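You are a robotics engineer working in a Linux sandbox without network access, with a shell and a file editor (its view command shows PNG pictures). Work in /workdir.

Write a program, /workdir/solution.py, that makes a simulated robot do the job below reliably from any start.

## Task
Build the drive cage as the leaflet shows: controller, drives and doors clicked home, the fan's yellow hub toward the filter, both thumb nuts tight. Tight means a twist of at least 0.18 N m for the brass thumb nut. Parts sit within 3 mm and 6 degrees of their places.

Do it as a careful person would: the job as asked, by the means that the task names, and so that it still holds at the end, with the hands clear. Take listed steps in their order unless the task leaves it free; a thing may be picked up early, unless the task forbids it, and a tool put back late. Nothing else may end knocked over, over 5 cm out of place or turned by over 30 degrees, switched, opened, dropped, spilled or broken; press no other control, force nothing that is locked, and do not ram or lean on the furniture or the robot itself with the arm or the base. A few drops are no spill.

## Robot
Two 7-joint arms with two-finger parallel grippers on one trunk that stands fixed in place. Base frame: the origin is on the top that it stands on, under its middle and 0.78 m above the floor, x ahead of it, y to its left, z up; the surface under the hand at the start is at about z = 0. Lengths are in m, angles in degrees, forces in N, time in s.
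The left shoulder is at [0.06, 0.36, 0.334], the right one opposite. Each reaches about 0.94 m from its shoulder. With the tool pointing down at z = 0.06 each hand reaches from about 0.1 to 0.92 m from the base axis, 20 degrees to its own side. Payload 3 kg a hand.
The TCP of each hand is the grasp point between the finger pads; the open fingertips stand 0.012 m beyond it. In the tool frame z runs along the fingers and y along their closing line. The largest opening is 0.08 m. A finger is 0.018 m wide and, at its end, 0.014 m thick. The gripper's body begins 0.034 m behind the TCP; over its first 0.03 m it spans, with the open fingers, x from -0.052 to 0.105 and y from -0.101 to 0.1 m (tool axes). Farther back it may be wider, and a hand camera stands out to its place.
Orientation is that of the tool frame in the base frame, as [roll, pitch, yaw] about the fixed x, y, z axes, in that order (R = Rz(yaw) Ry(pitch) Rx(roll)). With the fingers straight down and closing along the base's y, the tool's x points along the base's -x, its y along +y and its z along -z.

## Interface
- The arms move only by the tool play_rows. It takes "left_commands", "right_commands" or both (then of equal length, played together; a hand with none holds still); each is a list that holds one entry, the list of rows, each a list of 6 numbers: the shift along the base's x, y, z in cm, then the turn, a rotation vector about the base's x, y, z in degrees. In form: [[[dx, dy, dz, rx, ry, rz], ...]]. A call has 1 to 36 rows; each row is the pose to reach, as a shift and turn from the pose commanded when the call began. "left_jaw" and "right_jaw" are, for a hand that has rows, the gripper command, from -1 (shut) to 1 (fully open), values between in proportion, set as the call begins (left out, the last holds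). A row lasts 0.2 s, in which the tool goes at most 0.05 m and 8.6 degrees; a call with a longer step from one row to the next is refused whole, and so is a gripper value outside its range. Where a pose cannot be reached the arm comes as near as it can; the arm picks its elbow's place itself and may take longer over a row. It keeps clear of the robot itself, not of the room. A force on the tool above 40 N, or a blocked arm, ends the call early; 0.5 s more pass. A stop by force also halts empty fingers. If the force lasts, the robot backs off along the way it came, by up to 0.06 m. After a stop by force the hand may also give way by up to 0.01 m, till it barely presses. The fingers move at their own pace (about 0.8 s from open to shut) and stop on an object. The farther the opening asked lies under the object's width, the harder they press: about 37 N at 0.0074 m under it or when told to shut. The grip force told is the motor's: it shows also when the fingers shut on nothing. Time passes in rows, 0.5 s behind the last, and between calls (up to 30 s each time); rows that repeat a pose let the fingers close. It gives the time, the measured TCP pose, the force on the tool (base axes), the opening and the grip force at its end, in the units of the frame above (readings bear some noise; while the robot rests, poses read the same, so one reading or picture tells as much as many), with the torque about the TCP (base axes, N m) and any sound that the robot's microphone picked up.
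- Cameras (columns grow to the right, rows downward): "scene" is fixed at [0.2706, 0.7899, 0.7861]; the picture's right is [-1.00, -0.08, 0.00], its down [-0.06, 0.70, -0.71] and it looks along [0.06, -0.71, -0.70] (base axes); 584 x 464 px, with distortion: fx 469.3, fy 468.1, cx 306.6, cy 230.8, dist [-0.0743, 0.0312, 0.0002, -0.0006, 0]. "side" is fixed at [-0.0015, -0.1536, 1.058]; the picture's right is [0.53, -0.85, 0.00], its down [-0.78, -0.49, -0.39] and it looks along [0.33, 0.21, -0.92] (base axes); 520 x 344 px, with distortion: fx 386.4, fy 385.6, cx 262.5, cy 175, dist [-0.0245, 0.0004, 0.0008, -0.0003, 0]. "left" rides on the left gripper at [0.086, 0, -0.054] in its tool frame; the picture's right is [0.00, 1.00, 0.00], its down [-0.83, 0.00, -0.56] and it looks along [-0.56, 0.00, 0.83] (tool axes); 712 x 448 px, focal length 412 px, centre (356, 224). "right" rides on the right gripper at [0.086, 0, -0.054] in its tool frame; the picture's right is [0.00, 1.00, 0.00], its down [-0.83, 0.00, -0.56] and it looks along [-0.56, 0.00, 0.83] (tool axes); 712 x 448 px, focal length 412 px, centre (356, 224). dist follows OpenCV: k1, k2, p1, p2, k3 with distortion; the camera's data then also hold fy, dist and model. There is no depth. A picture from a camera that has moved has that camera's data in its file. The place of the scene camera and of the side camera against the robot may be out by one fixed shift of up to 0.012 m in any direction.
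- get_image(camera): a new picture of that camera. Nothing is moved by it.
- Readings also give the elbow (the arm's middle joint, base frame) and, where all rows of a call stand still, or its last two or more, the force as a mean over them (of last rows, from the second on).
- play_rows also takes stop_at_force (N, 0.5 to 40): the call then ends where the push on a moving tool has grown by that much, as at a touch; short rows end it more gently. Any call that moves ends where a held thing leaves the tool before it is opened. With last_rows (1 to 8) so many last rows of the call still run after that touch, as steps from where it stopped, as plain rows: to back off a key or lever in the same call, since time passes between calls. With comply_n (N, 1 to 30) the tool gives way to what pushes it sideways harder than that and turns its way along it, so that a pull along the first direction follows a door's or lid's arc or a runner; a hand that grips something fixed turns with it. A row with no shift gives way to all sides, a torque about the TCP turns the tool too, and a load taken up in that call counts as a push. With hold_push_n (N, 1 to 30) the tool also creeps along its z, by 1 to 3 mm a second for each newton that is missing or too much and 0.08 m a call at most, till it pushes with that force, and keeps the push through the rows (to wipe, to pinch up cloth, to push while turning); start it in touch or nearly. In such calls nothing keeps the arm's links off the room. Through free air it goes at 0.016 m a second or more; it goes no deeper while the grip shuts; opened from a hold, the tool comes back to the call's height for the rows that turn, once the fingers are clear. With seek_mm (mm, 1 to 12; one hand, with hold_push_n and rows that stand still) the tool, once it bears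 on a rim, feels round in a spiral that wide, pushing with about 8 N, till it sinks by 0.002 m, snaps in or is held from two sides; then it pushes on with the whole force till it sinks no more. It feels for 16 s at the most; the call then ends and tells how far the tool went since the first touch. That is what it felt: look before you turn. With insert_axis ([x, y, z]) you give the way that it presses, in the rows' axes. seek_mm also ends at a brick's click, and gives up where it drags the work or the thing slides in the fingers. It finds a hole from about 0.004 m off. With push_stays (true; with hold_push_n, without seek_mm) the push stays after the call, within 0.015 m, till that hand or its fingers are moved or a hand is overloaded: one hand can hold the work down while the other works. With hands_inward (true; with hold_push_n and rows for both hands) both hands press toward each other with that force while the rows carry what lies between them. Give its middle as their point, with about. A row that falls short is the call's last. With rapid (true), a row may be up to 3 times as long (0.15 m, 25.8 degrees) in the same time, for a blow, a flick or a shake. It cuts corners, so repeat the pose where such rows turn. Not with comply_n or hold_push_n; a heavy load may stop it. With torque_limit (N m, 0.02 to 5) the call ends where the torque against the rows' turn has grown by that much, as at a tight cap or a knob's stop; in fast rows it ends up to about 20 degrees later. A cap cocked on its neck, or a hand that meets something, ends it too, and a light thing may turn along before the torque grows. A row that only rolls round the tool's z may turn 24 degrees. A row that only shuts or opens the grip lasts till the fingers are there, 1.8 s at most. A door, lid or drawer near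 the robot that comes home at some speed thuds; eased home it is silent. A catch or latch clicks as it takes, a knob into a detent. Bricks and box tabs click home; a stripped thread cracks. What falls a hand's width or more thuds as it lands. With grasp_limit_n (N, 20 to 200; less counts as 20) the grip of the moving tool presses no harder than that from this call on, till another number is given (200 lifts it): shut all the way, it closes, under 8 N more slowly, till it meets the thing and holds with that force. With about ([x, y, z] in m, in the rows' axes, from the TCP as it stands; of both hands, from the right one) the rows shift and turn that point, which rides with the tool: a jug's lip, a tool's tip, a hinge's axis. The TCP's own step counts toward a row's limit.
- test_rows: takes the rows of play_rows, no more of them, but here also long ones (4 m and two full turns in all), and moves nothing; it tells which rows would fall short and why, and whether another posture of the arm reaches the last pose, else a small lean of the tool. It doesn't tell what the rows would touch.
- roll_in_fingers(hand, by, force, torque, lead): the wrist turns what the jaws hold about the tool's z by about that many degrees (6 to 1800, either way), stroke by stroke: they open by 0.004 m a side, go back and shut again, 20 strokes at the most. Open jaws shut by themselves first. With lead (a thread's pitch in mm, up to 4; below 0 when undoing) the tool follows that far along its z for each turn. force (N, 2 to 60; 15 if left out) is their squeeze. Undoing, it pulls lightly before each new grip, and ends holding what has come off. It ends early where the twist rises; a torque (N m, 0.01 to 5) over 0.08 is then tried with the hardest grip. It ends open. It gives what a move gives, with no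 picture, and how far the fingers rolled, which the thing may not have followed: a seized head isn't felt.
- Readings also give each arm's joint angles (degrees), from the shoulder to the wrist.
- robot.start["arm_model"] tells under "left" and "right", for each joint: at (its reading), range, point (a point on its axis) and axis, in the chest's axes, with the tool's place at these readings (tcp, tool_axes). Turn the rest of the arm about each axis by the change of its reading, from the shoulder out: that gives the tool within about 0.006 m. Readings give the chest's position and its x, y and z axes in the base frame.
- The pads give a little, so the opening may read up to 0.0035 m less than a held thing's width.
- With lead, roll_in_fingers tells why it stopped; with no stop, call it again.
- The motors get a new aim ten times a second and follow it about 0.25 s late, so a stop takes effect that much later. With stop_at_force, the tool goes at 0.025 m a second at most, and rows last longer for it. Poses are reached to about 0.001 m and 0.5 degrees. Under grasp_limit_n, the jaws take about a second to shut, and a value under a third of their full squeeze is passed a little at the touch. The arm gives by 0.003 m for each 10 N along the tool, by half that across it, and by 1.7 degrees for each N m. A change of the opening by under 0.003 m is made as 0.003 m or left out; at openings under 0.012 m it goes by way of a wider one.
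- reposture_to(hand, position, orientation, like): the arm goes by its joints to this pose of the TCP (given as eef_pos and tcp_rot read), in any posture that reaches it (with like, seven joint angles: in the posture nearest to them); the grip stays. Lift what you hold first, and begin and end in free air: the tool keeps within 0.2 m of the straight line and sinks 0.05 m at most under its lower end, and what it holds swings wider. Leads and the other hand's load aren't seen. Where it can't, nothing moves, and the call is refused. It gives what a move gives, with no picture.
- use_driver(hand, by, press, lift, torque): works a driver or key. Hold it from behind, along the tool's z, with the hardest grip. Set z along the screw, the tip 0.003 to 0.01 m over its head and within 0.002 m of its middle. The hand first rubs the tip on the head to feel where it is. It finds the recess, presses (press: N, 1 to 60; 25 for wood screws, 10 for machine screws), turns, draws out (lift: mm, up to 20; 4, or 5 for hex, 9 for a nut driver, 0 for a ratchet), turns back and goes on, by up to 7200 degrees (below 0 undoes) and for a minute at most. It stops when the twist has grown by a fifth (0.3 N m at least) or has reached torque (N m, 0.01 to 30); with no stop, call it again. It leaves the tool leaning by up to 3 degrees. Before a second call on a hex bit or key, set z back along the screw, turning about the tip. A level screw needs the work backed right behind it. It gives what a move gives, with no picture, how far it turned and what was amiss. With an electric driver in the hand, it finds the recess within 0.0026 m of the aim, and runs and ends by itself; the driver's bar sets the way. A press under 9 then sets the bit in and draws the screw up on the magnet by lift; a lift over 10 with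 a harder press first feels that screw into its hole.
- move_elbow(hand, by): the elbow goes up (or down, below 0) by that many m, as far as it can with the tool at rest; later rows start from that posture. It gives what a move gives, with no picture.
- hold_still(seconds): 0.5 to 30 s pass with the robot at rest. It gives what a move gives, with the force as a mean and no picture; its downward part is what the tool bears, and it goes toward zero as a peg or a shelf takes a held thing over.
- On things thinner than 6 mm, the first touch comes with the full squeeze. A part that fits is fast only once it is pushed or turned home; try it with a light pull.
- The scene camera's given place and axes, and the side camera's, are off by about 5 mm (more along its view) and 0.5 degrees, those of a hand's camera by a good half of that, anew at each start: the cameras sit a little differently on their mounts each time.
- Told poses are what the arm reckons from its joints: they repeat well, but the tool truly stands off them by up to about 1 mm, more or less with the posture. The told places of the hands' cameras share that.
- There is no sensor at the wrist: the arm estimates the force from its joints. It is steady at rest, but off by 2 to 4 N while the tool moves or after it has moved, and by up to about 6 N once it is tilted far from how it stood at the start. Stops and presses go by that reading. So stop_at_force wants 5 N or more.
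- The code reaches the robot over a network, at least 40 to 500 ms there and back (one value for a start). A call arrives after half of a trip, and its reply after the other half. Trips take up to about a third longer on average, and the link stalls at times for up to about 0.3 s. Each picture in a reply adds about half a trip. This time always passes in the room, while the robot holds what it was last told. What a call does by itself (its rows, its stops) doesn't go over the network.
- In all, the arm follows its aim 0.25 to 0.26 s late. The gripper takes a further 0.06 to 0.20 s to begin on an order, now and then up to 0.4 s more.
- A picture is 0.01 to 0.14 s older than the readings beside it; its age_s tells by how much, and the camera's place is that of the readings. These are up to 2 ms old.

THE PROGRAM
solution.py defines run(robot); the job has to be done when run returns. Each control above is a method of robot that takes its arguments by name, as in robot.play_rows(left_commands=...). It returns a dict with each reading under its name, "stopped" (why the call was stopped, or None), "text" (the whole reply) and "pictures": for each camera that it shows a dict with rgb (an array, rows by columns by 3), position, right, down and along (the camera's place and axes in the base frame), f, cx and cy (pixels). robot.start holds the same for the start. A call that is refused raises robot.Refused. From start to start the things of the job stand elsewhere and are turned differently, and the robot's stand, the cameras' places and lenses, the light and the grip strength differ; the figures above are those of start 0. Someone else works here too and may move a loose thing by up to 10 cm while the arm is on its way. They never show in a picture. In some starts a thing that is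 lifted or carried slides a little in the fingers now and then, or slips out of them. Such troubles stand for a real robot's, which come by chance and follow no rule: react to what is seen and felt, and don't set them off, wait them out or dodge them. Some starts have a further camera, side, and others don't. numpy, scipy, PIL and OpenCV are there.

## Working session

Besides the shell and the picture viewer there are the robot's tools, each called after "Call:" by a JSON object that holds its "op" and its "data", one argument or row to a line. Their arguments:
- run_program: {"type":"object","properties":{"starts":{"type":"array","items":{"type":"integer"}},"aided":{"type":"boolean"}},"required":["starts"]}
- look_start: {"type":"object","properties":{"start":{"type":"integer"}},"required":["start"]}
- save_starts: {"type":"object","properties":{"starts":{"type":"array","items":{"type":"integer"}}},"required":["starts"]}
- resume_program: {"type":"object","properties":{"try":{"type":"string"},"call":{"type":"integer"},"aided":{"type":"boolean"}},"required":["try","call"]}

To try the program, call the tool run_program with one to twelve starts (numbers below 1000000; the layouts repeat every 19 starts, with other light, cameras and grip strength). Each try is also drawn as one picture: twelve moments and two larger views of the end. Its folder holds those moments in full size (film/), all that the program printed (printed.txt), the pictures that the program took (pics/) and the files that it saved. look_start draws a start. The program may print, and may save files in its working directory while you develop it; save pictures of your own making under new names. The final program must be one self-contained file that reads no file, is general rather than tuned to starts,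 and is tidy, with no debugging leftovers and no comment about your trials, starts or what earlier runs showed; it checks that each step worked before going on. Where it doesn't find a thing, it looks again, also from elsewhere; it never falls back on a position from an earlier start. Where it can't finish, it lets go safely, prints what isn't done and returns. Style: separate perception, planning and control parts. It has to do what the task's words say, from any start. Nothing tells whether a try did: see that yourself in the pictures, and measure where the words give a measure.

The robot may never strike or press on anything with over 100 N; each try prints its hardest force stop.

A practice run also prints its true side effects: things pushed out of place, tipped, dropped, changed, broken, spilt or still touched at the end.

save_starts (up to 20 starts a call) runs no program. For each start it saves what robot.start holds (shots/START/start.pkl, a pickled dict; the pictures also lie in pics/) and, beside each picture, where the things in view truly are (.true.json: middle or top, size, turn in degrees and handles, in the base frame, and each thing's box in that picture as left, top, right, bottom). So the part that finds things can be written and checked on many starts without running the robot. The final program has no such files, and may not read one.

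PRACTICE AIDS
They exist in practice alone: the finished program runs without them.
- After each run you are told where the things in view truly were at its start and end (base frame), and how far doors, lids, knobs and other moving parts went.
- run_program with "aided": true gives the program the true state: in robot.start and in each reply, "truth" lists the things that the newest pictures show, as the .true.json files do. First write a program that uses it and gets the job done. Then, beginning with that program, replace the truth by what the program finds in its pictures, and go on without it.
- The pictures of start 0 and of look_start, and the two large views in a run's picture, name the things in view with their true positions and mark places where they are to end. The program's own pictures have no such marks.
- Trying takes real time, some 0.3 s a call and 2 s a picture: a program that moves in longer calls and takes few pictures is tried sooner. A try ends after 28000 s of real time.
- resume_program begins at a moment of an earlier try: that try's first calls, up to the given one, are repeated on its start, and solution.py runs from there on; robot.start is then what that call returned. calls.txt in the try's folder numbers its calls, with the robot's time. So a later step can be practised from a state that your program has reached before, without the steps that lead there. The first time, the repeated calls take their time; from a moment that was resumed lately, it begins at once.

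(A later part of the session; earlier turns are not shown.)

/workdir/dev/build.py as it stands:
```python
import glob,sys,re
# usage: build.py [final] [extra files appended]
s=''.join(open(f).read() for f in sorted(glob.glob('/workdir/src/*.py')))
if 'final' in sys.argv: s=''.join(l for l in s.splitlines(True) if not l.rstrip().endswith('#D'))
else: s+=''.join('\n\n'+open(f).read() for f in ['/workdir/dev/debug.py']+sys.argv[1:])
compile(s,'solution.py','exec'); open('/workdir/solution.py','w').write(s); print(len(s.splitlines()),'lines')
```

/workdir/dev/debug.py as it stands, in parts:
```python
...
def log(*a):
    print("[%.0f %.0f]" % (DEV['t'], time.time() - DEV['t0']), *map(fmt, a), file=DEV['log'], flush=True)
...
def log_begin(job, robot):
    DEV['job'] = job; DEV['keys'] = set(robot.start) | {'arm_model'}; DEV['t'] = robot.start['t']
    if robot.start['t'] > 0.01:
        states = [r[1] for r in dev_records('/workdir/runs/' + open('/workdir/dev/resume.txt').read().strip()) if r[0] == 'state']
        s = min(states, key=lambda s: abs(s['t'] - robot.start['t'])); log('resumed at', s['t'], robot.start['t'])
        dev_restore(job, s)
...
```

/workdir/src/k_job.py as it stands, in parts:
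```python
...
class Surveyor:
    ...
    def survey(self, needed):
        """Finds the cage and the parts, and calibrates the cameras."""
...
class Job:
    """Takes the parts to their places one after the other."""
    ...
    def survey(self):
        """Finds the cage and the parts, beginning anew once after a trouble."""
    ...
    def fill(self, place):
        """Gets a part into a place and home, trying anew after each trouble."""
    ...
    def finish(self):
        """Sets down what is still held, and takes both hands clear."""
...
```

View /workdir/runs/053_start60/film.png

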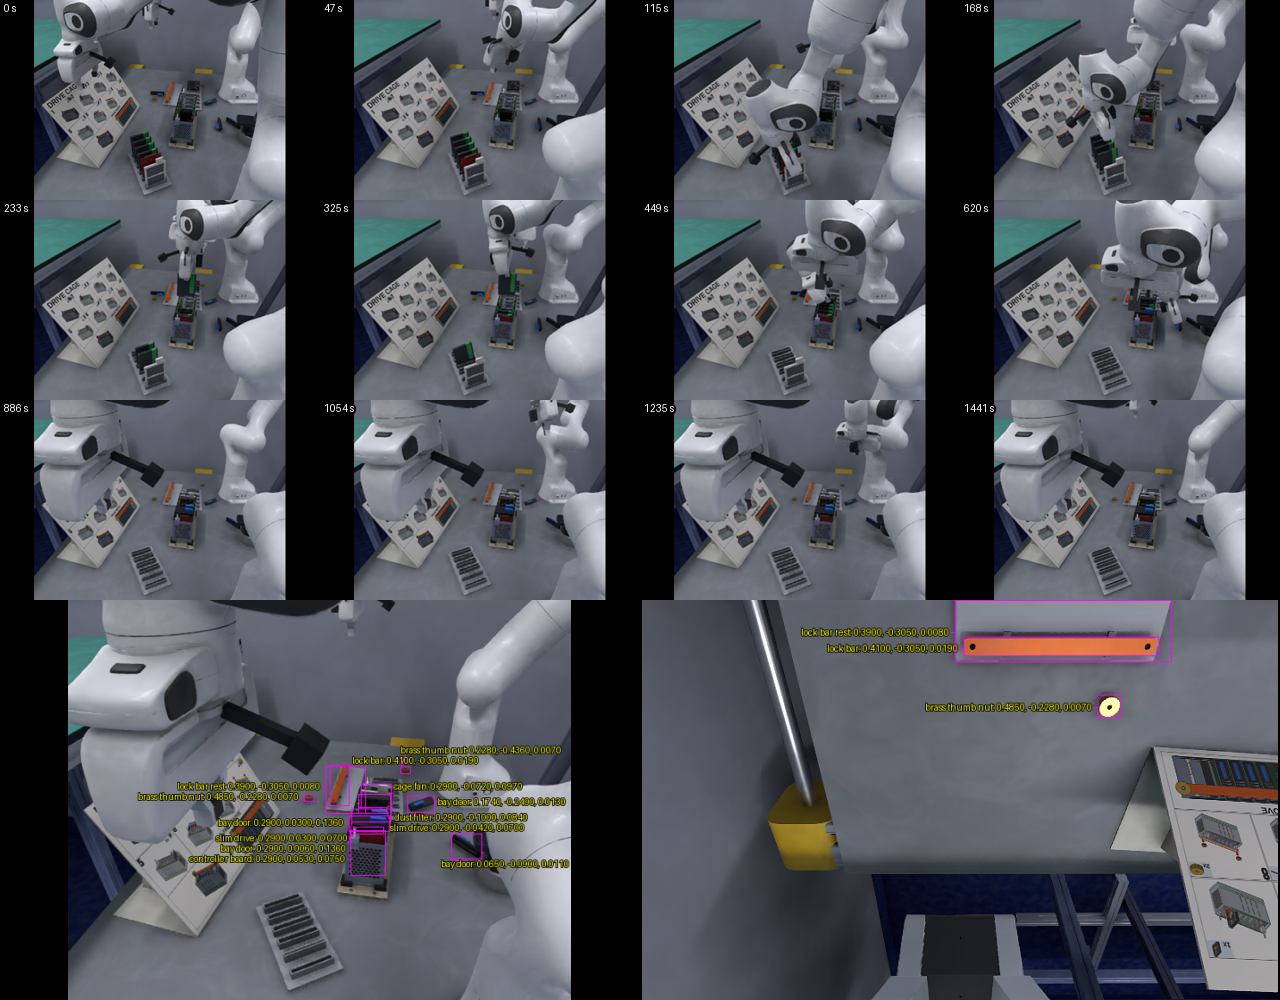

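```bash
cd /workdir; ls runs/053_start60 | head; ls runs/053_start60/pics | wc -l; tail -150 runs/053_start60/calls.txt | cut -c1-220 | head -80
```

```text
calls.txt
film
film.png
pics
printed.txt
solution.py
322
411 786.9 s play_rows
412 789.0 s play_rows
413 790.2 s play_rows
414 792.9 s reposture_to
415 794.9 s reposture_to
416 800.6 s reposture_to
417 800.8 s get_image
418 805.7 s reposture_to
419 805.8 s get_image
420 838.0 s reposture_to
421 839.8 s play_rows
422 840.0 s get_image
423 842.1 s reposture_to
424 843.5 s play_rows
425 843.6 s get_image
426 846.8 s reposture_to
427 846.9 s get_image
428 849.6 s reposture_to
429 849.7 s get_image
430 851.8 s play_rows
431 853.0 s play_rows
432 885.8 s reposture_to
433 888.7 s reposture_to
434 890.2 s reposture_to
435 895.4 s play_rows
436 897.4 s play_rows
437 898.6 s play_rows
438 901.4 s reposture_to
439 902.8 s reposture_to
440 908.6 s reposture_to
441 908.7 s get_image
442 913.7 s reposture_to
443 913.8 s get_image
444 946.0 s reposture_to
445 947.9 s play_rows
446 948.0 s get_image
447 950.1 s reposture_to
448 951.5 s play_rows
449 951.6 s get_image
450 954.9 s reposture_to
451 955.0 s get_image
452 957.6 s reposture_to
453 957.8 s get_image
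454 959.1 s play_rows
455 960.3 s play_rows
456 993.1 s reposture_to
457 996.0 s reposture_to
458 998.3 s reposture_to
459 1002.6 s play_rows
460 1004.7 s play_rows
461 1005.9 s play_rows
462 1009.1 s reposture_to
463 1010.5 s reposture_to
464 1016.3 s reposture_to
465 1016.4 s get_image
466 1021.3 s reposture_to
467 1021.4 s get_image
468 1053.6 s reposture_to
469 1055.5 s play_rows
470 1055.6 s get_image
471 1057.7 s reposture_to
472 1059.1 s play_rows
473 1059.2 s get_image
474 1062.6 s reposture_to
475 1062.7 s get_image
476 1065.3 s reposture_to
477 1065.5 s get_image
478 1067.5 s play_rows
479 1068.8 s play_rows
480 1101.6 s reposture_to
481 1104.5 s reposture_to
482 1106.2 s reposture_to
483 1111.3 s play_rows
484 1113.3 s play_rows
485 1114.6 s play_rows
486 1117.2 s reposture_to
487 1118.5 s reposture_to
488 1124.3 s reposture_to
489 1124.4 s get_image
490 1129.3 s reposture_to
```

```bash
cd /workdir; cat > dev/x_doors.py <<'EOF'
def real_run(robot):
    job = Job(robot); log_begin(job, robot)
    if not job.scene.surveyed: job.surveyor.survey([place.kind for place in job.places])
    try:
        for index in range(max(7, job.done), 11):
            job.done = index; job.fill(job.places[index]); log('RESULT ok', index)
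    except Trouble as trouble: log('RESULT FAILED', trouble)
    job.finish()
ATTEMPTS = 5
EOF
python3 dev/build.py dev/x_doors.py; cat dev/debug.py; cat dev/lib.py; sed -n 110,268p src/j_motion.py
```

```text
3182 lines
import pickle, time, os, glob, traceback
import warnings; warnings.filterwarnings("ignore", message="Gimbal")
np.set_printoptions(precision=2, suppress=True, linewidth=170)
DEV = dict(t=0.0, truth=[], log=open('log.txt', 'w'), rec=open('record.pkl', 'wb'), n=0, t0=time.time())
TRUE_NAMES = {'controller': 'controller board', 'drive': 'slim drive', 'fan': 'cage fan', 'filter': 'dust filter', 'door': 'bay door', 'bar': 'lock bar', 'nut': 'brass thumb nut'}
def fmt(v):
    if isinstance(v, np.ndarray) and v.shape == (4, 4):
        return "<%s|%s>" % (" ".join("%.1f" % x for x in v[:3, 3] * 1e3), " ".join("%.1f" % x for x in Rotation.from_matrix(v[:3, :3]).as_euler('xyz', degrees=True)))
    return "%.2f" % v if isinstance(v, (float, np.floating)) else str(v)
def log(*a):
    print("[%.0f %.0f]" % (DEV['t'], time.time() - DEV['t0']), *map(fmt, a), file=DEV['log'], flush=True)
def dev_state():
    j = DEV['job']; th = j.scene.things
    def g(x): return None if x is None else dict(x.__dict__)
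    return dict(t=DEV['t'], things=[(t.kind, t.pose, t.merit, None if t.place is None else j.places.index(t.place), {k: v for k, v in t.__dict__.items() if isinstance(v, (bool, int, float)) and k != 'merit'}) for t in th],
                extent=j.scene.extent, clutter=j.scene.clutter, surveyed=j.scene.surveyed, mounts=j.vision.mounts, greys=j.vision.greys, done=j.done, clicks=j.motion.clicks,
                job={k: v for k, v in j.__dict__.items() if isinstance(v, (bool, int, float, dict)) }, lost=[(t.kind, t.pose) for t in j.scene.lost],
                arms=[dict(aim=a.aim, tool=a.tool, q=a.q, gap=a.gap, mount=a.mount, load=th.index(a.load) if a.load in th else None, grasp=g(a.grasp)) for a in j.arms])
def dev_restore(j, s, readings=False):
    j.scene.things = []
    for kind, pose, merit, place, more in s['things']:
        t = Thing(kind, pose, merit); t.place = None if place is None else j.places[place]; t.__dict__.update({k: v for k, v in more.items() if k != "set_down"}); j.scene.things.append(t)
    j.scene.extent, j.scene.surveyed, j.vision.mounts, j.vision.greys, j.done, j.motion.clicks = s['extent'], s['surveyed'], s['mounts'], s['greys'], s['done'], s['clicks']
    j.scene.clutter = s.get('clutter', np.zeros((0, 3))); j.__dict__.update(s['job']); j.scene.lost = [Thing(*t) for t in s.get('lost', [])]
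    for a, d in zip(j.arms, s['arms']):
        a.aim, a.mount = d['aim'], d['mount']
        if readings: a.tool, a.q, a.gap = d['tool'], d['q'], d['gap']
        if d['load'] is not None:
            a.load = j.scene.things[d['load']]; a.grasp = Grasp(None, 0, 0); a.grasp.__dict__.update(d['grasp'])
def dev_records(folder):
    out = []
    with open(folder + '/record.pkl', 'rb') as f:
        while True:
            try: out.append(pickle.load(f))
            except (EOFError, pickle.UnpicklingError): return out
def log_before():
    pickle.dump(('state', dev_state()), DEV['rec']); DEV['rec'].flush()
def log_reply(control, reply):
    DEV['t'] = reply['t']; DEV['reply'] = reply
    head = reply['text'][:reply['text'].index('t: ')].strip()
    extra = {k: v for k, v in reply.items() if k not in DEV['keys'] and k != 'truth' and 'joints allow' not in k and 'mean force' not in k and 'stopped in' not in k and 'stops so far' not in k and 'stopped (' not in k}
    if head or extra or reply['stopped']:
        log('   !', control, (head or reply['stopped'] or '').replace("; the commanded pose now lies on the row's line, as far along as the tool got", ' (line)').replace('the force on the tool changed by as much as was asked', 'FORCE'), extra or '', *[a.force for a in DEV['job'].arms])
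def log_picture(reply, picture):
    data = reply['pictures'][picture.hand]; DEV['truth'] = reply.get('truth', []); DEV['n'] += 1
    small = {k: v for k, v in data.items() if k != 'rgb'}; small['png'] = cv2.imencode('.png', np.asarray(data['rgb'], np.uint8))[1]
    picture.n = DEV['n']; log('    pic', DEV['n'], picture.hand)
    pickle.dump(('picture', DEV['n'], small, picture.hand, picture.tool, picture.gap, picture.robot, DEV['truth'], dev_state()), DEV['rec']); DEV['rec'].flush()
    DEV.setdefault('seen', []).append(DEV['truth'])
def nearest_truth(thing, truth):
    c = [t for t in truth if t['name'] == TRUE_NAMES.get(thing.kind)]
    if not c: return ''
    t = min(c, key=lambda t: np.linalg.norm(np.array(t['centre']) - thing.pose[:3, 3]))
    return "err %s yaw %s tilt %s" % (np.round((thing.pose[:3, 3] - t['centre']) * 1e3, 1), t['yaw'], t['tilt'])
def log_truth(thing):
    if DEV['truth']: log('      truth', thing.kind, nearest_truth(thing, DEV['truth']))

def log_scene(s):
    truth = [t for ts in DEV.get('seen', []) for t in ts]
    for t in s.scene.things: log('   ', t.kind, t.merit, t.pose, nearest_truth(t, truth))
def log_begin(job, robot):
    DEV['job'] = job; DEV['keys'] = set(robot.start) | {'arm_model'}; DEV['t'] = robot.start['t']
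    if robot.start['t'] > 0.01:
        states = [r[1] for r in dev_records('/workdir/runs/' + open('/workdir/dev/resume.txt').read().strip()) if r[0] == 'state']
        s = min(states, key=lambda s: abs(s['t'] - robot.start['t'])); log('resumed at', s['t'], robot.start['t'])
        dev_restore(job, s)
real_run = run
def run(robot):
    if robot.start['t'] > 0.01:
        first = pickle.load(open('/workdir/runs/' + open('/workdir/dev/resume.txt').read().strip() + '/start.pkl', 'rb'))
        robot.start['arm_model'] = first['arm_model']; robot.start['pictures'] = first['pictures']
    pickle.dump({k: v for k, v in robot.start.items()}, open('start.pkl', 'wb'))
    try: real_run(robot)
    except SystemExit: log_before()
    except Exception: log(traceback.format_exc()); print(traceback.format_exc()[-900:])
    print('real time %.0f s, robot %.0f s, %d pictures' % (time.time() - DEV['t0'], DEV['t'], DEV['n']))
import glob, pickle, json, sys, os, time, tempfile
for _f in sorted(glob.glob('/workdir/src/*.py')): exec(compile(open(_f).read(), _f, 'exec'), globals())
_cwd=os.getcwd(); os.chdir(tempfile.mkdtemp()); exec(compile(open('/workdir/dev/debug.py').read(),'debug','exec'),globals()); os.chdir(_cwd)
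DEV['log']=sys.stdout
def log_before(): pass
class Still:
    class Refused(Exception): pass
    def __init__(s,start): s.start=start
def folder(run): return sorted(glob.glob('/workdir/runs/%s*'%run))[0]
_R={}
def records(run):
    if run not in _R: _R[run]=dev_records(folder(run))
    return _R[run]
def job_at(run,t=None,n=None):
    """the Job as it was at robot time t, or when picture n was taken"""
    R=records(run); j=Job(Still(pickle.load(open(folder(run)+'/start.pkl','rb')))); DEV['job']=j
    s=[r for r in R if r[0]=='picture' and r[1]==n][0][-1] if n else min([r[1] for r in R if r[0]=='state'][::-1],key=lambda s:abs(s['t']-t))
    dev_restore(j,s,True); return j
def picture(run,n,greys=None):
    R=records(run); _,_,d,hand,tool,gap,robot,truth,s=[r for r in R if r[0]=='picture' and r[1]==n][0]
    o=s['arms'][1-HANDS.index(hand)]; d=dict(d,rgb=cv2.imdecode(d['png'],1))
    p=Picture(d,hand,tool,gap,[(fingers_shape(gap),tool),(fingers_shape(o['gap']),o['tool']),(PALM_SHAPE,o['tool'])],robot); p.truth=truth; p.n=n
    if greys is None: greys=[r for r in R if r[0]=='picture'][-1][-1]['greys']
    if greys: p.balance(greys[hand])
    return p
def upright(im): return cv2.rotate(im,cv2.ROTATE_180)
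def to8(rgb,gamma=1.4): return np.ascontiguousarray((255*np.clip(rgb/255,0,1)**(1/gamma)).astype(np.uint8)[...,::-1])
def plain(p,s=.7):
    im=cv2.resize(upright(to8(p.rgb)),None,fx=s,fy=s,interpolation=cv2.INTER_AREA); cv2.putText(im,'%d %s'%(p.n,p.hand),(4,14),0,.45,(0,255,255)); return im
def show(outlines,poses,s=2,crop=True,pad=20):
    o=outlines[0]; im=cv2.resize(to8(o.sight.picture.rgb,1.5),None,fx=s,fy=s,interpolation=cv2.INTER_CUBIC); al=[]
    for o,T in zip(outlines,poses):
        px=o.pixels(T); m=o.matched(T); al.append(px)
        for u,g in zip((px+.5)*s-.5,m): cv2.circle(im,tuple(np.round(u*8).astype(int)),8,(0,255,255) if g else (255,0,255),-1,cv2.LINE_AA,3)
    al=np.vstack(al)
    if crop and len(al):
        lo=np.maximum((al.min(0)-pad)*s,0).astype(int); hi=((al.max(0)+pad)*s).astype(int); im=im[lo[1]:hi[1],lo[0]:hi[0]]
    return upright(im)
def crop(p,sight,point,half=60,s=3):
    u=p.project(carry(inverse(sight.camera),point)); x,y=np.clip(u,half,p.size-half).astype(int)
    im=upright(cv2.resize(to8(p.rgb[y-half:y+half,x-half:x+half],1.5),None,fx=s,fy=s,interpolation=cv2.INTER_CUBIC)); cv2.putText(im,'%d %s'%(p.n,p.hand),(4,14),0,.45,(0,255,255)); return im
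def sheet(ims,out='/workdir/v/a.png',width=1500):
    rows=[];cur=[];w=0
    for i in ims:
        if w+i.shape[1]>width and cur: rows.append(cur);cur=[];w=0
        cur.append(i[:,:width]);w+=i.shape[1]
    rows.append(cur); R=[]; width=max(sum(i.shape[1] for i in r) for r in rows)
    for r in rows:
        H=max(i.shape[0] for i in r); x=np.hstack([cv2.copyMakeBorder(i,0,H-i.shape[0],0,0,0) for i in r]); R.append(cv2.copyMakeBorder(x,0,0,0,width-x.shape[1],0))
    if os.path.exists(out): os.remove(out)
    cv2.imwrite(out,np.vstack(R))
def draw_boxes(im,B,proj,col=(0,255,255)):
    sg=np.array(list(itertools.product((-1,1),repeat=3)))
    for c,A,h in zip(B.centres,B.axes,B.halves):
        X=c+(sg*h)@A.T
        for i in range(8):
            for j in range(i):
                if np.abs(sg[i]-sg[j]).sum()==2:
                    u,ok=proj(X[i]+np.linspace(0,1,8)[:,None]*(X[j]-X[i])); u=u[ok]
                    if len(u)>1: cv2.polylines(im,[np.round(u).astype(np.int32)],False,col,1,cv2.LINE_AA)
def ortho_sheet(sc,things,res=.0025):
    x,y=np.meshgrid(np.arange(.9,-.08,-res),np.arange(.8,-.7,-res),indexing='ij'); X=np.stack([x,y,0*x],-1); im=np.zeros(x.shape+(3,),np.uint8); best=np.full(x.shape,9.)
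    for s in sc:
        p=s.sight.picture; l=carry(s.to_camera,X); px=p.project(l); at,seen=s.read(X); ok=p.shows(px)&(s.reach[at]>0); d=np.linalg.norm(X[...,:2]-s.sight.camera[:2,3],axis=-1); m=ok&(d<best); best[m]=d[m]
        im[m]=np.clip(p.rgb[at][m]*1.3,0,255)[:,::-1]
    for t in things:
        c=carry(t.pose,t.shape.corners); u=np.c_[(.8-c[:,1])/res,(.9-c[:,0])/res].astype(np.int32); cv2.polylines(im,[cv2.convexHull(u)],True,(255,0,255),1); cv2.putText(im,'%s%.2f'%(t.kind[:2],t.merit),tuple(int(w) for w in u.min(0)),0,.38,(0,255,255))
    return im

def match_truth(things,truth):
    out=[]; seen=[]
    for t in truth:
        if t['name'] in TRUE_NAMES.values() and not any(o['name']==t['name'] and np.allclose(o['centre'],t['centre'],atol=.003) for o in seen): seen.append(t)
    left=list(seen)
    for th in things:
        if th.kind not in TRUE_NAMES: continue
        c=[t for t in left if t['name']==TRUE_NAMES[th.kind] and np.linalg.norm(th.pose[:3,3]-t['centre'])<.008]
        if c: left.remove(c[0]); out.append('%s%.2f'%(th.kind[:2],th.merit))
        else: out.append('FALSE-%s%.2f(%d,%d,%d|%d)'%(th.kind,th.merit,*(th.pose[:3,3]*1e3),tilt_of(th.pose)))
    return ' '.join(out+['MISS-%s(%d,%d,%d|%d)'%(t['name'].split()[-1],*(np.array(t['centre'])*1e3),t['tilt']) for t in left])
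def survey_state(run):
    """job after calibration, with the survey's pictures"""
    R=records(run); P=[r for r in R if r[0]=='picture']
    lines=open(folder(run)+'/log.txt').read().split('mount left')[0]; n=lines.count('    pic ')
    j=job_at(run,n=n); ps=[picture(run,i+1,j.vision.greys) for i in range(n)]
    for a in j.arms:
        own=[p for p in ps[:8] if p.hand==a.hand][:4]
        j.vision.told[a.hand]=a.mount; f=j.vision.fingers[a.hand]=copy.copy(own[0]); f.rgb=np.mean([p.rgb for p in own],axis=0)
    k=lines.split('extent')[0].count('    pic ')
    j.vision.calibrate(ps[k:]); _R.clear()
    return j,ps
                          [carry(tool, solid.corners) for solid in fingers.solids] + list(around.corners()))
        log_picture(reply, picture)  #D
        return picture

    def move(self, arm, *goals, step=0.04, guard=None, opening=None):
        """Moves in straight lines through the goals. With `guard` it stops where the force has grown by so many
        newtons, and returns whether it got there."""
        poses = trace(arm.aim, *goals, step=step, turn_step=min(8.0, 400 * step))
        while poses:
            start, batch, poses = arm.aim, poses[:35], poses[35:]
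            arguments = {f"{arm.hand}_commands": [[row_between(start, pose) for pose in batch + batch[-1:]]]}
            if guard:
                arguments["stop_at_force"] = guard
            if opening is not None:
                arguments[f"{arm.hand}_jaw"], arm.opening = float(np.clip(opening / 0.04 - 1, -1, 1)), opening
            reply = self.call("play_rows", **arguments)
            stopped, arm.aim = reply["stopped"], batch[-1]
            if stopped:
                self.stopped_on(arm, trace(start, *batch, step=0.2 * MM), stopped)
                if guard and "the force on the tool" in stopped:
                    return False
                raise Trouble(f"the {arm.hand} arm was stopped: {stopped}")
            distance, angle = gap_between(arm.aim, arm.tool)
            if "out of reach" in reply["text"] and (distance > 0.002 or angle > 1.5):
                arm.aim = arm.tool
                raise NoWay(f"the {arm.hand} arm fell short")
        return True

    @staticmethod
    def stopped_on(arm, line, why):
        """After a stop the commanded pose is the measured one, or the nearest to it on the line."""
        nearest = min(line, key=lambda pose: np.linalg.norm(pose[:3, 3] - arm.tool[:3, 3]))
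        arm.aim = nearest if "row's line" in why else arm.tool

    def set_fingers(self, arm, opening):
        if abs(opening - arm.gap) > MM:
            self.move(arm, arm.aim, opening=opening)

    def wipe(self, arm, offset, push):
        """Slides the tool sideways over what it touches, pressing down on it, and lifts it off."""
        rows = [[*(100 * share * offset), 0, 0, 0, 0] for share in np.clip(np.linspace(-0.3, 1.1, 22), 0, 1)]
        self.call("play_rows", hold_push_n=push, insert_axis=[0, 0, -1], **{f"{arm.hand}_commands": [rows]})
        log(" wiped", arm.tool, arm.force)  #D
        self.call("play_rows", **{f"{arm.hand}_commands": [[[0, 0, 2, 0, 0, 0]] * 3]})
        arm.aim = arm.tool

    def screw(self, arm, degrees):
        """Turns a nut between the fingers clockwise, following its thread. Returns whether the twist rose."""
        reply = self.call("roll_in_fingers", hand=arm.hand, by=float(degrees), force=15, torque=NUT_TWIST,
                          lead=NUT_LEAD)
        self.note_roll(arm)
        log(" roll", reply["text"][:reply["text"].index("t: ")], reply["stopped"], arm.tool)  #D
        return "rose to the torque" in reply["text"]

    def wrench(self, arm, torque):
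        """Grips a nut hard and turns it slowly by a few degrees. Returns whether the twist reached a torque."""
        spare = arm.linkage.range[6, 1] - arm.q[6]
        self.move(arm, arm.aim @ turn("z", min(0.0, spare - 45)), opening=NUT_OPENING)
        self.move(arm, arm.aim, opening=0.0)
        gripped, rows = arm.gap > 0.015, [[0, 0, 0, 0, 0, -angle] for angle in range(1, 17)]
        reply = self.call("play_rows", torque_limit=torque, **{f"{arm.hand}_commands": [rows]})
        self.note_roll(arm)
        self.move(arm, arm.aim, opening=NUT_OPENING)
        return gripped and "the torque grew" in str(reply["stopped"])

    @staticmethod
    def note_roll(arm):
        arm.aim = frame(arm.tool[:3, 3], (arm.aim @ turn("z", heading(inverse(arm.aim) @ arm.tool)))[:3, :3])
        arm.opening = arm.gap

    def swing(self, arm, posture, pose):
        """Goes by the joints to a pose. Returns False if the robot refuses."""
        try:
            reply = self.call("reposture_to", hand=arm.hand, position=pose[:3, 3].tolist(), like=posture.tolist(),
                              orientation=Rotation.from_matrix(pose[:3, :3]).as_euler("xyz", degrees=True).tolist())
        except Refusal:
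            log("refused", arm.hand, arm.q, posture, traceback.format_exc().splitlines()[-1][-260:])  #D
            return False
        log(" swing", arm.hand, np.abs(arm.q - posture).max())  #D
        distance, angle = gap_between(pose, arm.tool)
        arm.aim = pose
        if reply["stopped"] or distance > 0.004 or angle > 2.5:
            arm.aim = arm.tool
            raise Trouble(f"the {arm.hand} arm didn't get there: {reply['stopped']}")
        arm.haven = pose
        return True

    def swing_partly(self, arm, posture):
        """Goes as much of the way to a posture as the robot agrees to. Returns False if that is none."""
        return any(self.swing(arm, q, arm.linkage.state(q)[0][0])
                   for q in (arm.q + share * (posture - arm.q) for share in (0.5, 0.25)) if np.abs(q - arm.q).max() > 6)

    def reach(self, way, may_disturb=True):
        """Brings an arm to the start of a way. The other arm stands aside where it is too near."""
        arm, planner = way.arm, self.planner
        partner, room, banned, refused = planner.partner(arm), planner.room([arm.load]), [], False
        needed = planner.whole_sweep(arm, way.postures, way.gear)
        for _ in range(14):
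            around = room if may_disturb else room + partner.boxes().grown(8)
            near = planner.shortcut(way, around)
            route = [] if near is not None else planner.route(arm, way.postures[0], arm.gear(), around, banned)
            if route is None:
                break
            postures = near if near is not None else np.vstack(list(map(joint_trace, [arm.q] + route, route)))
            if may_disturb and not self.stand_aside(partner, needed + planner.whole_sweep(arm, postures, arm.gear())):
                may_disturb = False
                if not (self.stand_aside(partner, needed) or self.park(arm) and self.stand_aside(partner, needed)):
                    break
            elif near is not None:
                self.move(arm, way.poses[0])
                return
            elif self.swing(arm, route[0], way.poses[0] if len(route) == 1 else arm.linkage.state(route[0])[0][0]):
                if len(route) == 1:
                    return
                banned = []
            elif may_disturb and not refused:
                refused = True
                self.park(partner, (needed + planner.whole_sweep(arm, postures, arm.gear())).grown(80))
            elif not self.swing_partly(arm, route[0]):
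                banned.append(route[0])
        raise NoWay(f"there is no free way for the {arm.hand} arm")

    def reach_any(self, ways, may_disturb=True):
        """Goes to the first of a few ways that there is a route to; returns it, or None."""
        for way in itertools.islice(ways, 4):
            try:
                self.reach(way, may_disturb)
                return way
            except NoWay:
                pass
        return None

    def park(self, arm, avoid=NO_BOXES):
        """Takes an arm to a waiting posture outside some room. Returns False if it can't."""
        ways = self.planner.parkings(arm, avoid + self.planner.partner(arm).boxes().grown(12))
        return self.reach_any(ways, may_disturb=False) is not None

    def stand_aside(self, arm, needed):
        """Gets an arm out of the room that the other one needs, by a wide margin if that is possible."""
        return (needed.clears(arm.boxes(), 0.025) or self.park(arm, needed.grown(35))
                or needed.clears(arm.boxes(), 0.7 * ARMS_MARGIN) or self.park(arm, needed.grown(ARMS_MARGIN / MM)))

    def rise(self, arm):
        """Takes a hand up into free air by the first of some straight ways that is clear."""
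        room = self.planner.room([arm.load])
        for back in (0.0, 0.04, 0.1):
            away = arm.aim @ shift(z=-back)
            poses = [away, raised(away, arm.gear())]
            hands = hand_boxes(arm.gap).at(trace(arm.aim, *poses))
            if hands.clearance(room) > min(0.0, hand_boxes(arm.gap).at(arm.aim).clearance(room)) - MM:
                break
        else:
            poses = [raised(arm.aim, arm.gear())]
        try:
            self.move(arm, *poses, step=0.02)
        except NoWay:
            self.park(arm)
        if not self.planner.sweep(arm, arm.q, arm.gear()).clears(room, -5 * MM):
            self.move(arm, arm.haven, step=0.02, guard=TOUCH)
```

Call:
{"op": "run_program", "data": {
  "starts": [60,41],
  "aided": true
}}

```text
start 60: the program ran to its end; ended at 732 s after 272 calls; force stops 0; side effects: none; picture: runs/054_start60/film.png
truly, at the start (base frame, m): cage fan middle [0.281, -0.347, 0.043], turned -86.0 degrees; dust filter middle [0.35, 0.294, 0.072], turned -55.0 degrees; lock bar middle [0.41, -0.305, 0.019], turned -90.0 degrees; slim drive middle [0.441, 0.167, 0.058], turned -55.0 degrees; slim drive middle [0.423, 0.191, 0.058], turned -55.0 degrees; slim drive middle [0.406, 0.216, 0.058], turned -55.0 degrees; slim drive middle [0.388, 0.24, 0.058], turned -55.0 degrees; bay door middle [0.481, -0.281, 0.011], turned 97.0 degrees; bay door middle [0.138, -0.066, 0.011], turned 7.0 degrees; bay door middle [0.174, -0.249, 0.013], turned 130.0 degrees; bay door middle [0.065, -0.09, 0.011], turned -131.0 degrees; brass thumb nut middle [0.228, -0.436, 0.007], turned 76.0 degrees; brass thumb nut middle [0.485, -0.228, 0.007], turned 30.0 degrees; controller board middle [0.371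, 0.264, 0.063], turned -55.0 degrees; drive cage leaflet middle [0.657, 0.051, 0.133], turned -94.0 degrees; drive rest middle [0.395, 0.231, 0.014], turned -55.0 degrees
truly, at the end (base frame, m): cage fan middle [0.281, -0.347, 0.043], turned -86.0 degrees; dust filter middle [0.35, 0.294, 0.072], turned -55.0 degrees; lock bar middle [0.41, -0.305, 0.019], turned -90.0 degrees; slim drive middle [0.441, 0.167, 0.058], turned -55.0 degrees; slim drive middle [0.423, 0.191, 0.058], turned -55.0 degrees; slim drive middle [0.406, 0.216, 0.058], turned -55.0 degrees; slim drive middle [0.388, 0.24, 0.058], turned -55.0 degrees; bay door middle [0.29, 0.03, 0.136], turned -90.0 degrees; bay door middle [0.29, 0.006, 0.136], turned -90.0 degrees; bay door middle [0.174, -0.249, 0.013], turned 130.0 degrees; bay door middle [0.065, -0.09, 0.011], turned -131.0 degrees; brass thumb nut middle [0.228, -0.436, 0.007], turned 76.0 degrees; brass thumb nut middle [0.486, -0.223, 0.007], turned 27.0 degrees; controller board middle [0.371, 0.264, 0.063], turned -55.0 degrees; lock bar rest middle [0.39, -0.305, 0.008], turned -90.0 degrees; processor fan middle [0.435, 0.59, 0.008], turned -90.0 degrees
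door: the left arm was stopped: stopped in row 4 (left hand): the held thing left the tool; the commanded pose is now the measured one
door: it isn't where it was
door: no hand can take it as it lies
door: the left arm fell short
door: no hand can take it as it lies
door: the left arm fell short
door: no hand can take it as it lies
real time 616 s, robot 732 s, 73 pictures

start 41: the program ran to its end; ended at 564 s after 207 calls; force stops 0; side effects: none; picture: runs/054_start41/film.png
truly, at the start (base frame, m): cage fan middle [0.281, -0.347, 0.043], turned -86.0 degrees; dust filter middle [0.35, 0.294, 0.072], turned -55.0 degrees; lock bar middle [0.41, -0.305, 0.019], turned -90.0 degrees; slim drive middle [0.441, 0.167, 0.058], turned -55.0 degrees; slim drive middle [0.423, 0.191, 0.058], turned -55.0 degrees; slim drive middle [0.406, 0.216, 0.058], turned -55.0 degrees; slim drive middle [0.388, 0.24, 0.058], turned -55.0 degrees; bay door middle [0.481, -0.281, 0.011], turned 97.0 degrees; bay door middle [0.138, -0.066, 0.011], turned 7.0 degrees; bay door middle [0.174, -0.249, 0.013], turned 130.0 degrees; bay door middle [0.065, -0.09, 0.011], turned -131.0 degrees; brass thumb nut middle [0.228, -0.436, 0.007], turned 76.0 degrees; brass thumb nut middle [0.485, -0.228, 0.007], turned 30.0 degrees; controller board middle [0.371, 0.264, 0.063], turned -55.0 degrees; drive cage leaflet middle [0.657, 0.051, 0.133], turned -94.0 degrees; lock bar rest middle [0.39, -0.305, 0.008], turned -90.0 degrees
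truly, at the end (base frame, m): cage fan middle [0.281, -0.347, 0.043], turned -86.0 degrees; dust filter middle [0.35, 0.294, 0.072], turned -55.0 degrees; lock bar middle [0.41, -0.305, 0.019], turned -90.0 degrees; slim drive middle [0.441, 0.167, 0.058], turned -55.0 degrees; slim drive middle [0.423, 0.191, 0.058], turned -55.0 degrees; slim drive middle [0.406, 0.216, 0.058], turned -55.0 degrees; slim drive middle [0.388, 0.24, 0.058], turned -55.0 degrees; bay door middle [0.29, 0.03, 0.136], turned -90.0 degrees; bay door middle [0.29, 0.006, 0.136], turned -90.0 degrees; bay door middle [0.174, -0.249, 0.013], turned 130.0 degrees; bay door middle [0.065, -0.09, 0.011], turned -131.0 degrees; brass thumb nut middle [0.228, -0.436, 0.007], turned 76.0 degrees; brass thumb nut middle [0.485, -0.228, 0.007], turned 30.0 degrees; controller board middle [0.371, 0.264, 0.063], turned -55.0 degrees; lock bar rest middle [0.39, -0.305, 0.008], turned -90.0 degrees; beeper middle [0.33, 0.584, 0.017], turned -90.0 degrees
door: no hand can take it as it lies
door: the left arm fell short
door: no hand can take it as it lies
door: the left arm fell short
door: no hand can take it as it lies
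real time 533 s, robot 564 s, 57 pictures
```

```bash
cd /workdir; grep -vE "pic |swing|truth" runs/054_start41/log.txt | sed -n '22,200p' | cut -c1-260 | grep -vE "held|miss|lowered|observer|pressed" | head -70; ls runs | grep -E "start(3|22|41)$"
```

```text
[65 95]     nut 0.92 <227.7 -435.2 6.4|0.1 -0.0 2.1> err [-0.3  0.8 -0.6] yaw 76.0 tilt 0
[65 95]     nut 0.93 <485.1 -227.3 6.3|0.3 0.1 8.9> err [ 0.1  0.7 -0.7] yaw 30.0 tilt 0
[65 97]     cage 0.32 <289.8 -19.8 -0.5|-0.0 0.0 -89.9> 
[65 97]     leaflet 0.48 <653.4 51.9 -0.0|-0.0 0.0 -94.6> 
[65 97]     bar 0.94 <409.9 -304.8 19.0|0.0 -0.0 90.0> err [-0.1  0.2 -0. ] yaw -90.0 tilt 0
[65 97]     door 0.98 <173.8 -249.0 13.7|-0.6 34.9 129.7> err [-0.2  0.   0.7] yaw 130.0 tilt 35
[65 97]     door 0.94 <64.9 -89.5 11.1|-55.8 -90.0 103.6> err [-0.1  0.5  0.1] yaw -131.0 tilt 90
[65 97]     door 0.86 <481.4 -280.0 10.9|-170.5 -89.8 85.1> err [ 0.4  1.  -0.1] yaw 97.0 tilt 90
[65 97]     door 0.91 <137.7 -65.8 11.0|-94.0 -89.7 -81.2> err [-0.3  0.2 -0. ] yaw 7.0 tilt 90
[65 97]     controller 0.68 <371.3 262.7 63.1|-0.2 -0.6 -54.9> err [ 0.3 -1.3  0.1] yaw -55.0 tilt 1
[65 97]     filter 0.76 <349.5 294.2 72.0|0.2 0.5 -54.8> err [-0.5  0.2  0. ] yaw -55.0 tilt 0
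[65 97]     drive 0.80 <387.9 240.8 58.1|-0.0 0.3 -54.3> err [-0.1  0.8  0.1] yaw -55.0 tilt 0
[65 97]     drive 0.79 <422.9 191.7 58.1|-0.2 -0.1 -54.3> err [-0.1  0.7  0.1] yaw -55.0 tilt 0
[65 97]     drive 0.80 <405.4 216.3 58.1|-0.1 0.1 -54.4> err [-0.6  0.3  0.1] yaw -55.0 tilt 0
[65 97]     drive 0.81 <440.3 167.7 58.1|-0.0 0.3 -54.7> err [-0.7  0.7  0.1] yaw -55.0 tilt 0
[65 97]     fan 0.83 <280.9 -345.5 42.4|-0.4 3.4 -86.4> err [-0.1  1.5 -0.6] yaw -86.0 tilt 0
[65 97]     nut 0.92 <227.7 -435.2 6.4|0.1 -0.0 2.1> err [-0.3  0.8 -0.6] yaw 76.0 tilt 0
[65 97]     nut 0.93 <485.1 -227.3 6.3|0.3 0.1 8.9> err [ 0.1  0.7 -0.7] yaw 30.0 tilt 0
[65 97]     drive rest 0.88 <394.9 231.4 -0.9|-0.0 0.0 -54.6> 
[65 97]     fan rest 0.96 <275.8 -269.1 -1.0|-0.0 0.0 -86.1> 
[65 97]     bar rest 0.89 <390.1 -304.4 -1.2|-0.0 -0.1 -90.0> 
[65 97] === fill door -50.00
[65 99] pick door left <481.4 -280.0 10.9|-170.5 -89.8 85.1> hold <11.0 -18.0 12.0|180.0 -80.0 180.0> 0.04
[103 105] track door 0.87 158 <0.0 -0.6 -0.0|-0.2 0.2 0.0>
[109 107] track door 0.78 280 <-0.1 0.2 -0.1|-0.3 0.0 0.0>
[115 108]  grip 30.80 32.00 [ 0.1 -1.2  0.1]
[118 111] set down <510.0 340.0 13.9|0.0 -35.0 120.0>
[133 117] pick door left <510.0 340.0 13.9|0.0 -35.0 120.0> hold <0.0 -18.0 15.0|180.0 15.0 0.0> 0.04
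[137 118] track door 0.99 177 <-0.5 -0.2 0.3|-0.2 0.0 -0.1>
[143 120] track door 0.85 301 <-0.1 -0.1 -0.0|-0.1 -0.0 -0.1>
[148 121]  grip 31.20 32.00 [ 0.5 -0.6  0.6]
[152 123] refused left [ -2.7   2.6  10.2 132.2 -19.   59.  -40.8] [ -71.19   19.41   92.33  126.67  -27.33   76.57 -165.52] <run_path>.Refusal: the robot refused reposture_to: it found no way there; nothing moved
[153 124] refused left [ -2.7   2.6  10.2 132.2 -19.   59.  -40.8] [ -71.19   19.41   92.33  126.67  -27.33   76.57 -165.52] <run_path>.Refusal: the robot refused reposture_to: it found no way there; nothing moved
[162 128]  anchor left 0.79 438 <0.8 0.2 0.3|0.1 -0.1 0.0>
[162 128]  anchor right 0.84 866 <-0.1 0.6 0.1|0.0 0.0 -0.1>
[166 131]  anchor left 0.62 397 <0.9 0.6 0.1|0.1 -0.1 -0.0>
[166 131]  anchor right 0.82 730 <-0.0 0.5 0.2|0.0 0.1 -0.1>
[169 132]    ! play_rows stopped in row 4 (left hand): FORCE (line)  [0.6 0.7 1.2] [-0.4 -0.4  0.5]
[172 133]    ! play_rows stopped in row 3 (left hand): FORCE (line)  [-0.1  0.1 -0.8] [-0.7 -0.8  0. ]
[175 135]  anchor left 0.76 359 <0.8 0.3 0.3|0.0 -0.1 0.0>
[175 135]  anchor right 0.81 753 <-0.0 0.5 0.2|0.0 0.0 -0.0>
[175 135]  check (0.8293948392385313, 216) <-0.6 0.1 0.8|-0.5 -0.4 -0.2>
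[190 139]    ! play_rows stopped in row 15 (left hand): FORCE (line) {'heard': 'snap'} [-0.1 -0.7  0.7] [ 0.8  0.6 -0.9]
[193 141]  anchor left 0.76 1101 <0.1 0.3 -0.2|0.1 0.1 -0.0>
[193 141]  anchor right 0.00 0 <0.0 0.0 0.0|0.0 0.0 0.0>
[193 141]  check (0.8153194504369456, 123) <-0.2 -0.5 -0.9|0.1 0.2 -0.0>
[193 141] RESULT ok 7
[193 141] === fill door -26.00
[193 164] pick door right <137.7 -65.8 11.0|-94.0 -89.7 -81.2> hold <10.1 -18.3 12.7|-165.6 69.4 13.2> 0.05
[224 170] track door 0.86 133 <0.0 -0.4 0.0|0.1 -0.0 -0.3>
[230 172] track door 0.78 262 <-0.0 0.3 0.2|0.0 -0.0 0.0>
[235 174]  grip 31.20 32.00 [-1.4  0.4  2.1]
[239 175] set down <570.0 -350.0 13.9|0.0 -35.0 -150.0>
[254 181] pick door right <570.0 -350.0 13.9|0.0 -35.0 -150.0> hold <0.0 -18.0 15.0|180.0 15.0 0.0> 0.04
[259 182] track door 1.00 177 <0.5 0.5 -0.4|0.3 0.0 0.6>
[264 184] track door 0.91 325 <-0.1 -0.1 0.0|-0.1 -0.0 0.1>
[270 185]  grip 31.20 32.00 [-1.5  0.1  1.6]
[278 189]  anchor right 0.75 392 <0.2 0.6 0.2|0.0 -0.0 -0.0>
[278 190]  anchor left 0.78 445 <-0.4 -0.2 0.3|-0.1 -0.0 -0.0>
[283 192]  anchor right 0.53 353 <0.3 0.4 0.4|-0.0 -0.1 -0.0>
[283 193]  anchor left 0.76 335 <-0.5 -0.0 0.1|-0.1 -0.0 -0.0>
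[289 196]  anchor left 0.81 418 <-0.4 -0.1 -0.1|-0.1 0.0 -0.0>
[289 196]  anchor right 0.73 331 <0.3 0.5 0.3|-0.0 -0.1 -0.0>
[289 196]  check (0.862875032526634, 139) <-0.3 0.2 0.9|-0.3 0.4 0.9>
[298 198]    ! play_rows stopped in row 16 (right hand): FORCE (line) {'heard': 'snap'} [ 0.1 -0.2 -1.1] [ 0.  -0.5  1.1]
[301 200]  anchor left 0.80 401 <-0.4 -0.1 -0.1|-0.1 0.0 -0.0>
[301 200]  anchor right 0.78 451 <0.1 0.6 0.3|0.0 -0.1 -0.1>
[301 200]  check (0.9454509612541139, 187) <-0.3 0.1 -0.3|-0.6 0.8 0.6>
[301 200] RESULT ok 8
[301 200] === fill door -2.00
013_start3
024_start3
026_start3
028_start3
029_start3
032_start3
036_start3
038_start22
048_start41
054_start41
```

```bash
cd /workdir; diff <(sed -n '/^# --- Grasps/,/^# Control/p' dev/solution_final_050.py) <(sed -n '/^# --- Grasps/,/^# Control/p' dev/solution_final_053.py)
```

```text
22a23
> HAND_MARGIN, SKIM = 0.0008, 0.0014  # a hand keeps so far from things, and a rough grasp from the table
40c41,46
<     return [g for g, room in zip(grasps, hand_room(grasps, np.eye(4), HULLS[kind])) if room > 0.8 * MM]
---
>     return clear_of(kind, grasps)
> 
> 
> def clear_of(kind, grasps):
>     """Those grasps whose open hand doesn't touch the part itself."""
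>     return [g for g, room in zip(grasps, hand_room(grasps, np.eye(4), HULLS[kind])) if room > HAND_MARGIN]
53c59
< def edge_pinches(kind, thickness, length, height):
---
> def edge_pinches(kind, thickness, length, height, half_width=35):
55,58c61,64
<     middle, patch = np.mean(thickness), (thickness, length)
<     return (pinches(kind, "y", pm(35), patch, [(middle, height)], both_ways(22, 45), (10,), 0.8)
<             + pinches(kind, "y", pm(35), patch, grid(middle + np.array(both_ways(*np.arange(0.7, 15, 0.7))), [height]),
<                       both_ways(66, 75)[1:], (10,), 0.6, least=0.02))
---
>     middle, edges, patch = np.mean(thickness), pm(half_width), (thickness, length)
>     return (pinches(kind, "y", edges, patch, [(middle, height)], both_ways(22, 45), (10,), 0.8)
>             + pinches(kind, "y", edges, patch, grid(middle + np.array(both_ways(*np.arange(0.7, 15, 0.7))), [height]),
>                       both_ways(40, 47, 56, 66, 75)[1:], (10,), 0.6, least=0.02))
67c73
<                 + edge_pinches(kind, (-8, 1), pm(55), 46))
---
>                 + edge_pinches(kind, (-8, 1), pm(55), 46) + edge_pinches(kind, (-2.4, 4), (3, 52.5), 46, 18))
147,148c153,156
<         for depth in (8, 2, -3, -6):
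<             tool = base @ shift(along * thing.shape.radius, 0, top - depth * MM) @ turn("y", lean) @ DOWN
---
>         on_top = base @ shift(along * thing.shape.radius, 0, top) @ turn("y", lean) @ DOWN
>         lowest = SKIM - finger_boxes(0.0).at(on_top).bottom()
>         for height in np.unique(np.maximum(np.array([-8, -2, 3, 6]) * MM, lowest + np.array([0, 0, 0, 1.5]) * MM)):
>             tool = shift(*base[:3, 2] * height) @ on_top
151c159
<     return [g for g, room in zip(grasps, hand_room(grasps, np.eye(4), HULLS[thing.kind])) if room > -MM]
---
>     return clear_of(thing.kind, grasps)
185c193
< ROUTE_MARGIN, LINK_MARGIN, HAND_MARGIN, ARMS_MARGIN = 0.015, 0.005, 0.0008, 0.015
---
> ROUTE_MARGIN, LINK_MARGIN, ARMS_MARGIN = 0.015, 0.005, 0.015
306c314
<                     wrist = arm.body.boxes(paths[index], slice(3, None))
---
>                     wrist = arm.body.boxes(paths[index], slice(3, None)) + PALM.at(way.poses)
530c538
<             if cost + 0.5 < best[0]:
---
>             if cost + 0.5 < best[0] and thing.misfits.count((arm, grasp.family)) < 2:
542,543c550,551
<         plan = min((self.fetching(thing, place, self.arms, last) for thing in things), key=lambda option: option[0])[1]
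<         if plan:
---
>         options = [self.fetching(thing, place, self.arms, last) for thing in things]
>         if plan := min(options, key=lambda option: option[0], default=(np.inf, None))[1]:
643c651,652
<         """Shifts over the table that run a part into nothing, those that leave the most room around it first."""
---
>         """Shifts over the table that run a part into nothing: first those that leave the most room around it, last
>         those that take it back to where it was dragged from."""
652c661,662
<                 shifts.append((gap + 0.05 * min(np.linalg.norm(end), 0.45), step))
---
>                 returns = sum(np.linalg.norm(end - former) < 0.8 * DRAG for former in self.scene.dragged_from)
>                 shifts.append((gap + 0.05 * min(np.linalg.norm(end), 0.45) - 0.1 * returns, step))
673,674c683,685
<         """The first of some things that can be dragged, and the way to do it; None if there is none."""
<         return next(((thing, way) for thing in things if (way := self.dragging(thing))), None)
---
>         """The first of some things that can be dragged without toppling, and the way to do it; None if none can."""
>         lying = (thing for thing in things if thing.kind in ("door", "nut") or tilt_of(thing.pose) > 20)
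>         return next(((thing, way) for thing in lying if (way := self.dragging(thing))), None)
683c694
<         touches = self.touches(thing)
---
>         touches, steps = self.touches(thing), self.drag_shifts(thing)[:8]
685c696
<         for step in patiently(self.drag_shifts(thing)[:8], 3 * PATIENCE):
---
>         for step in patiently(steps + [shift(*step[:3, 3] / 2) for step in steps], 3 * PATIENCE):
```

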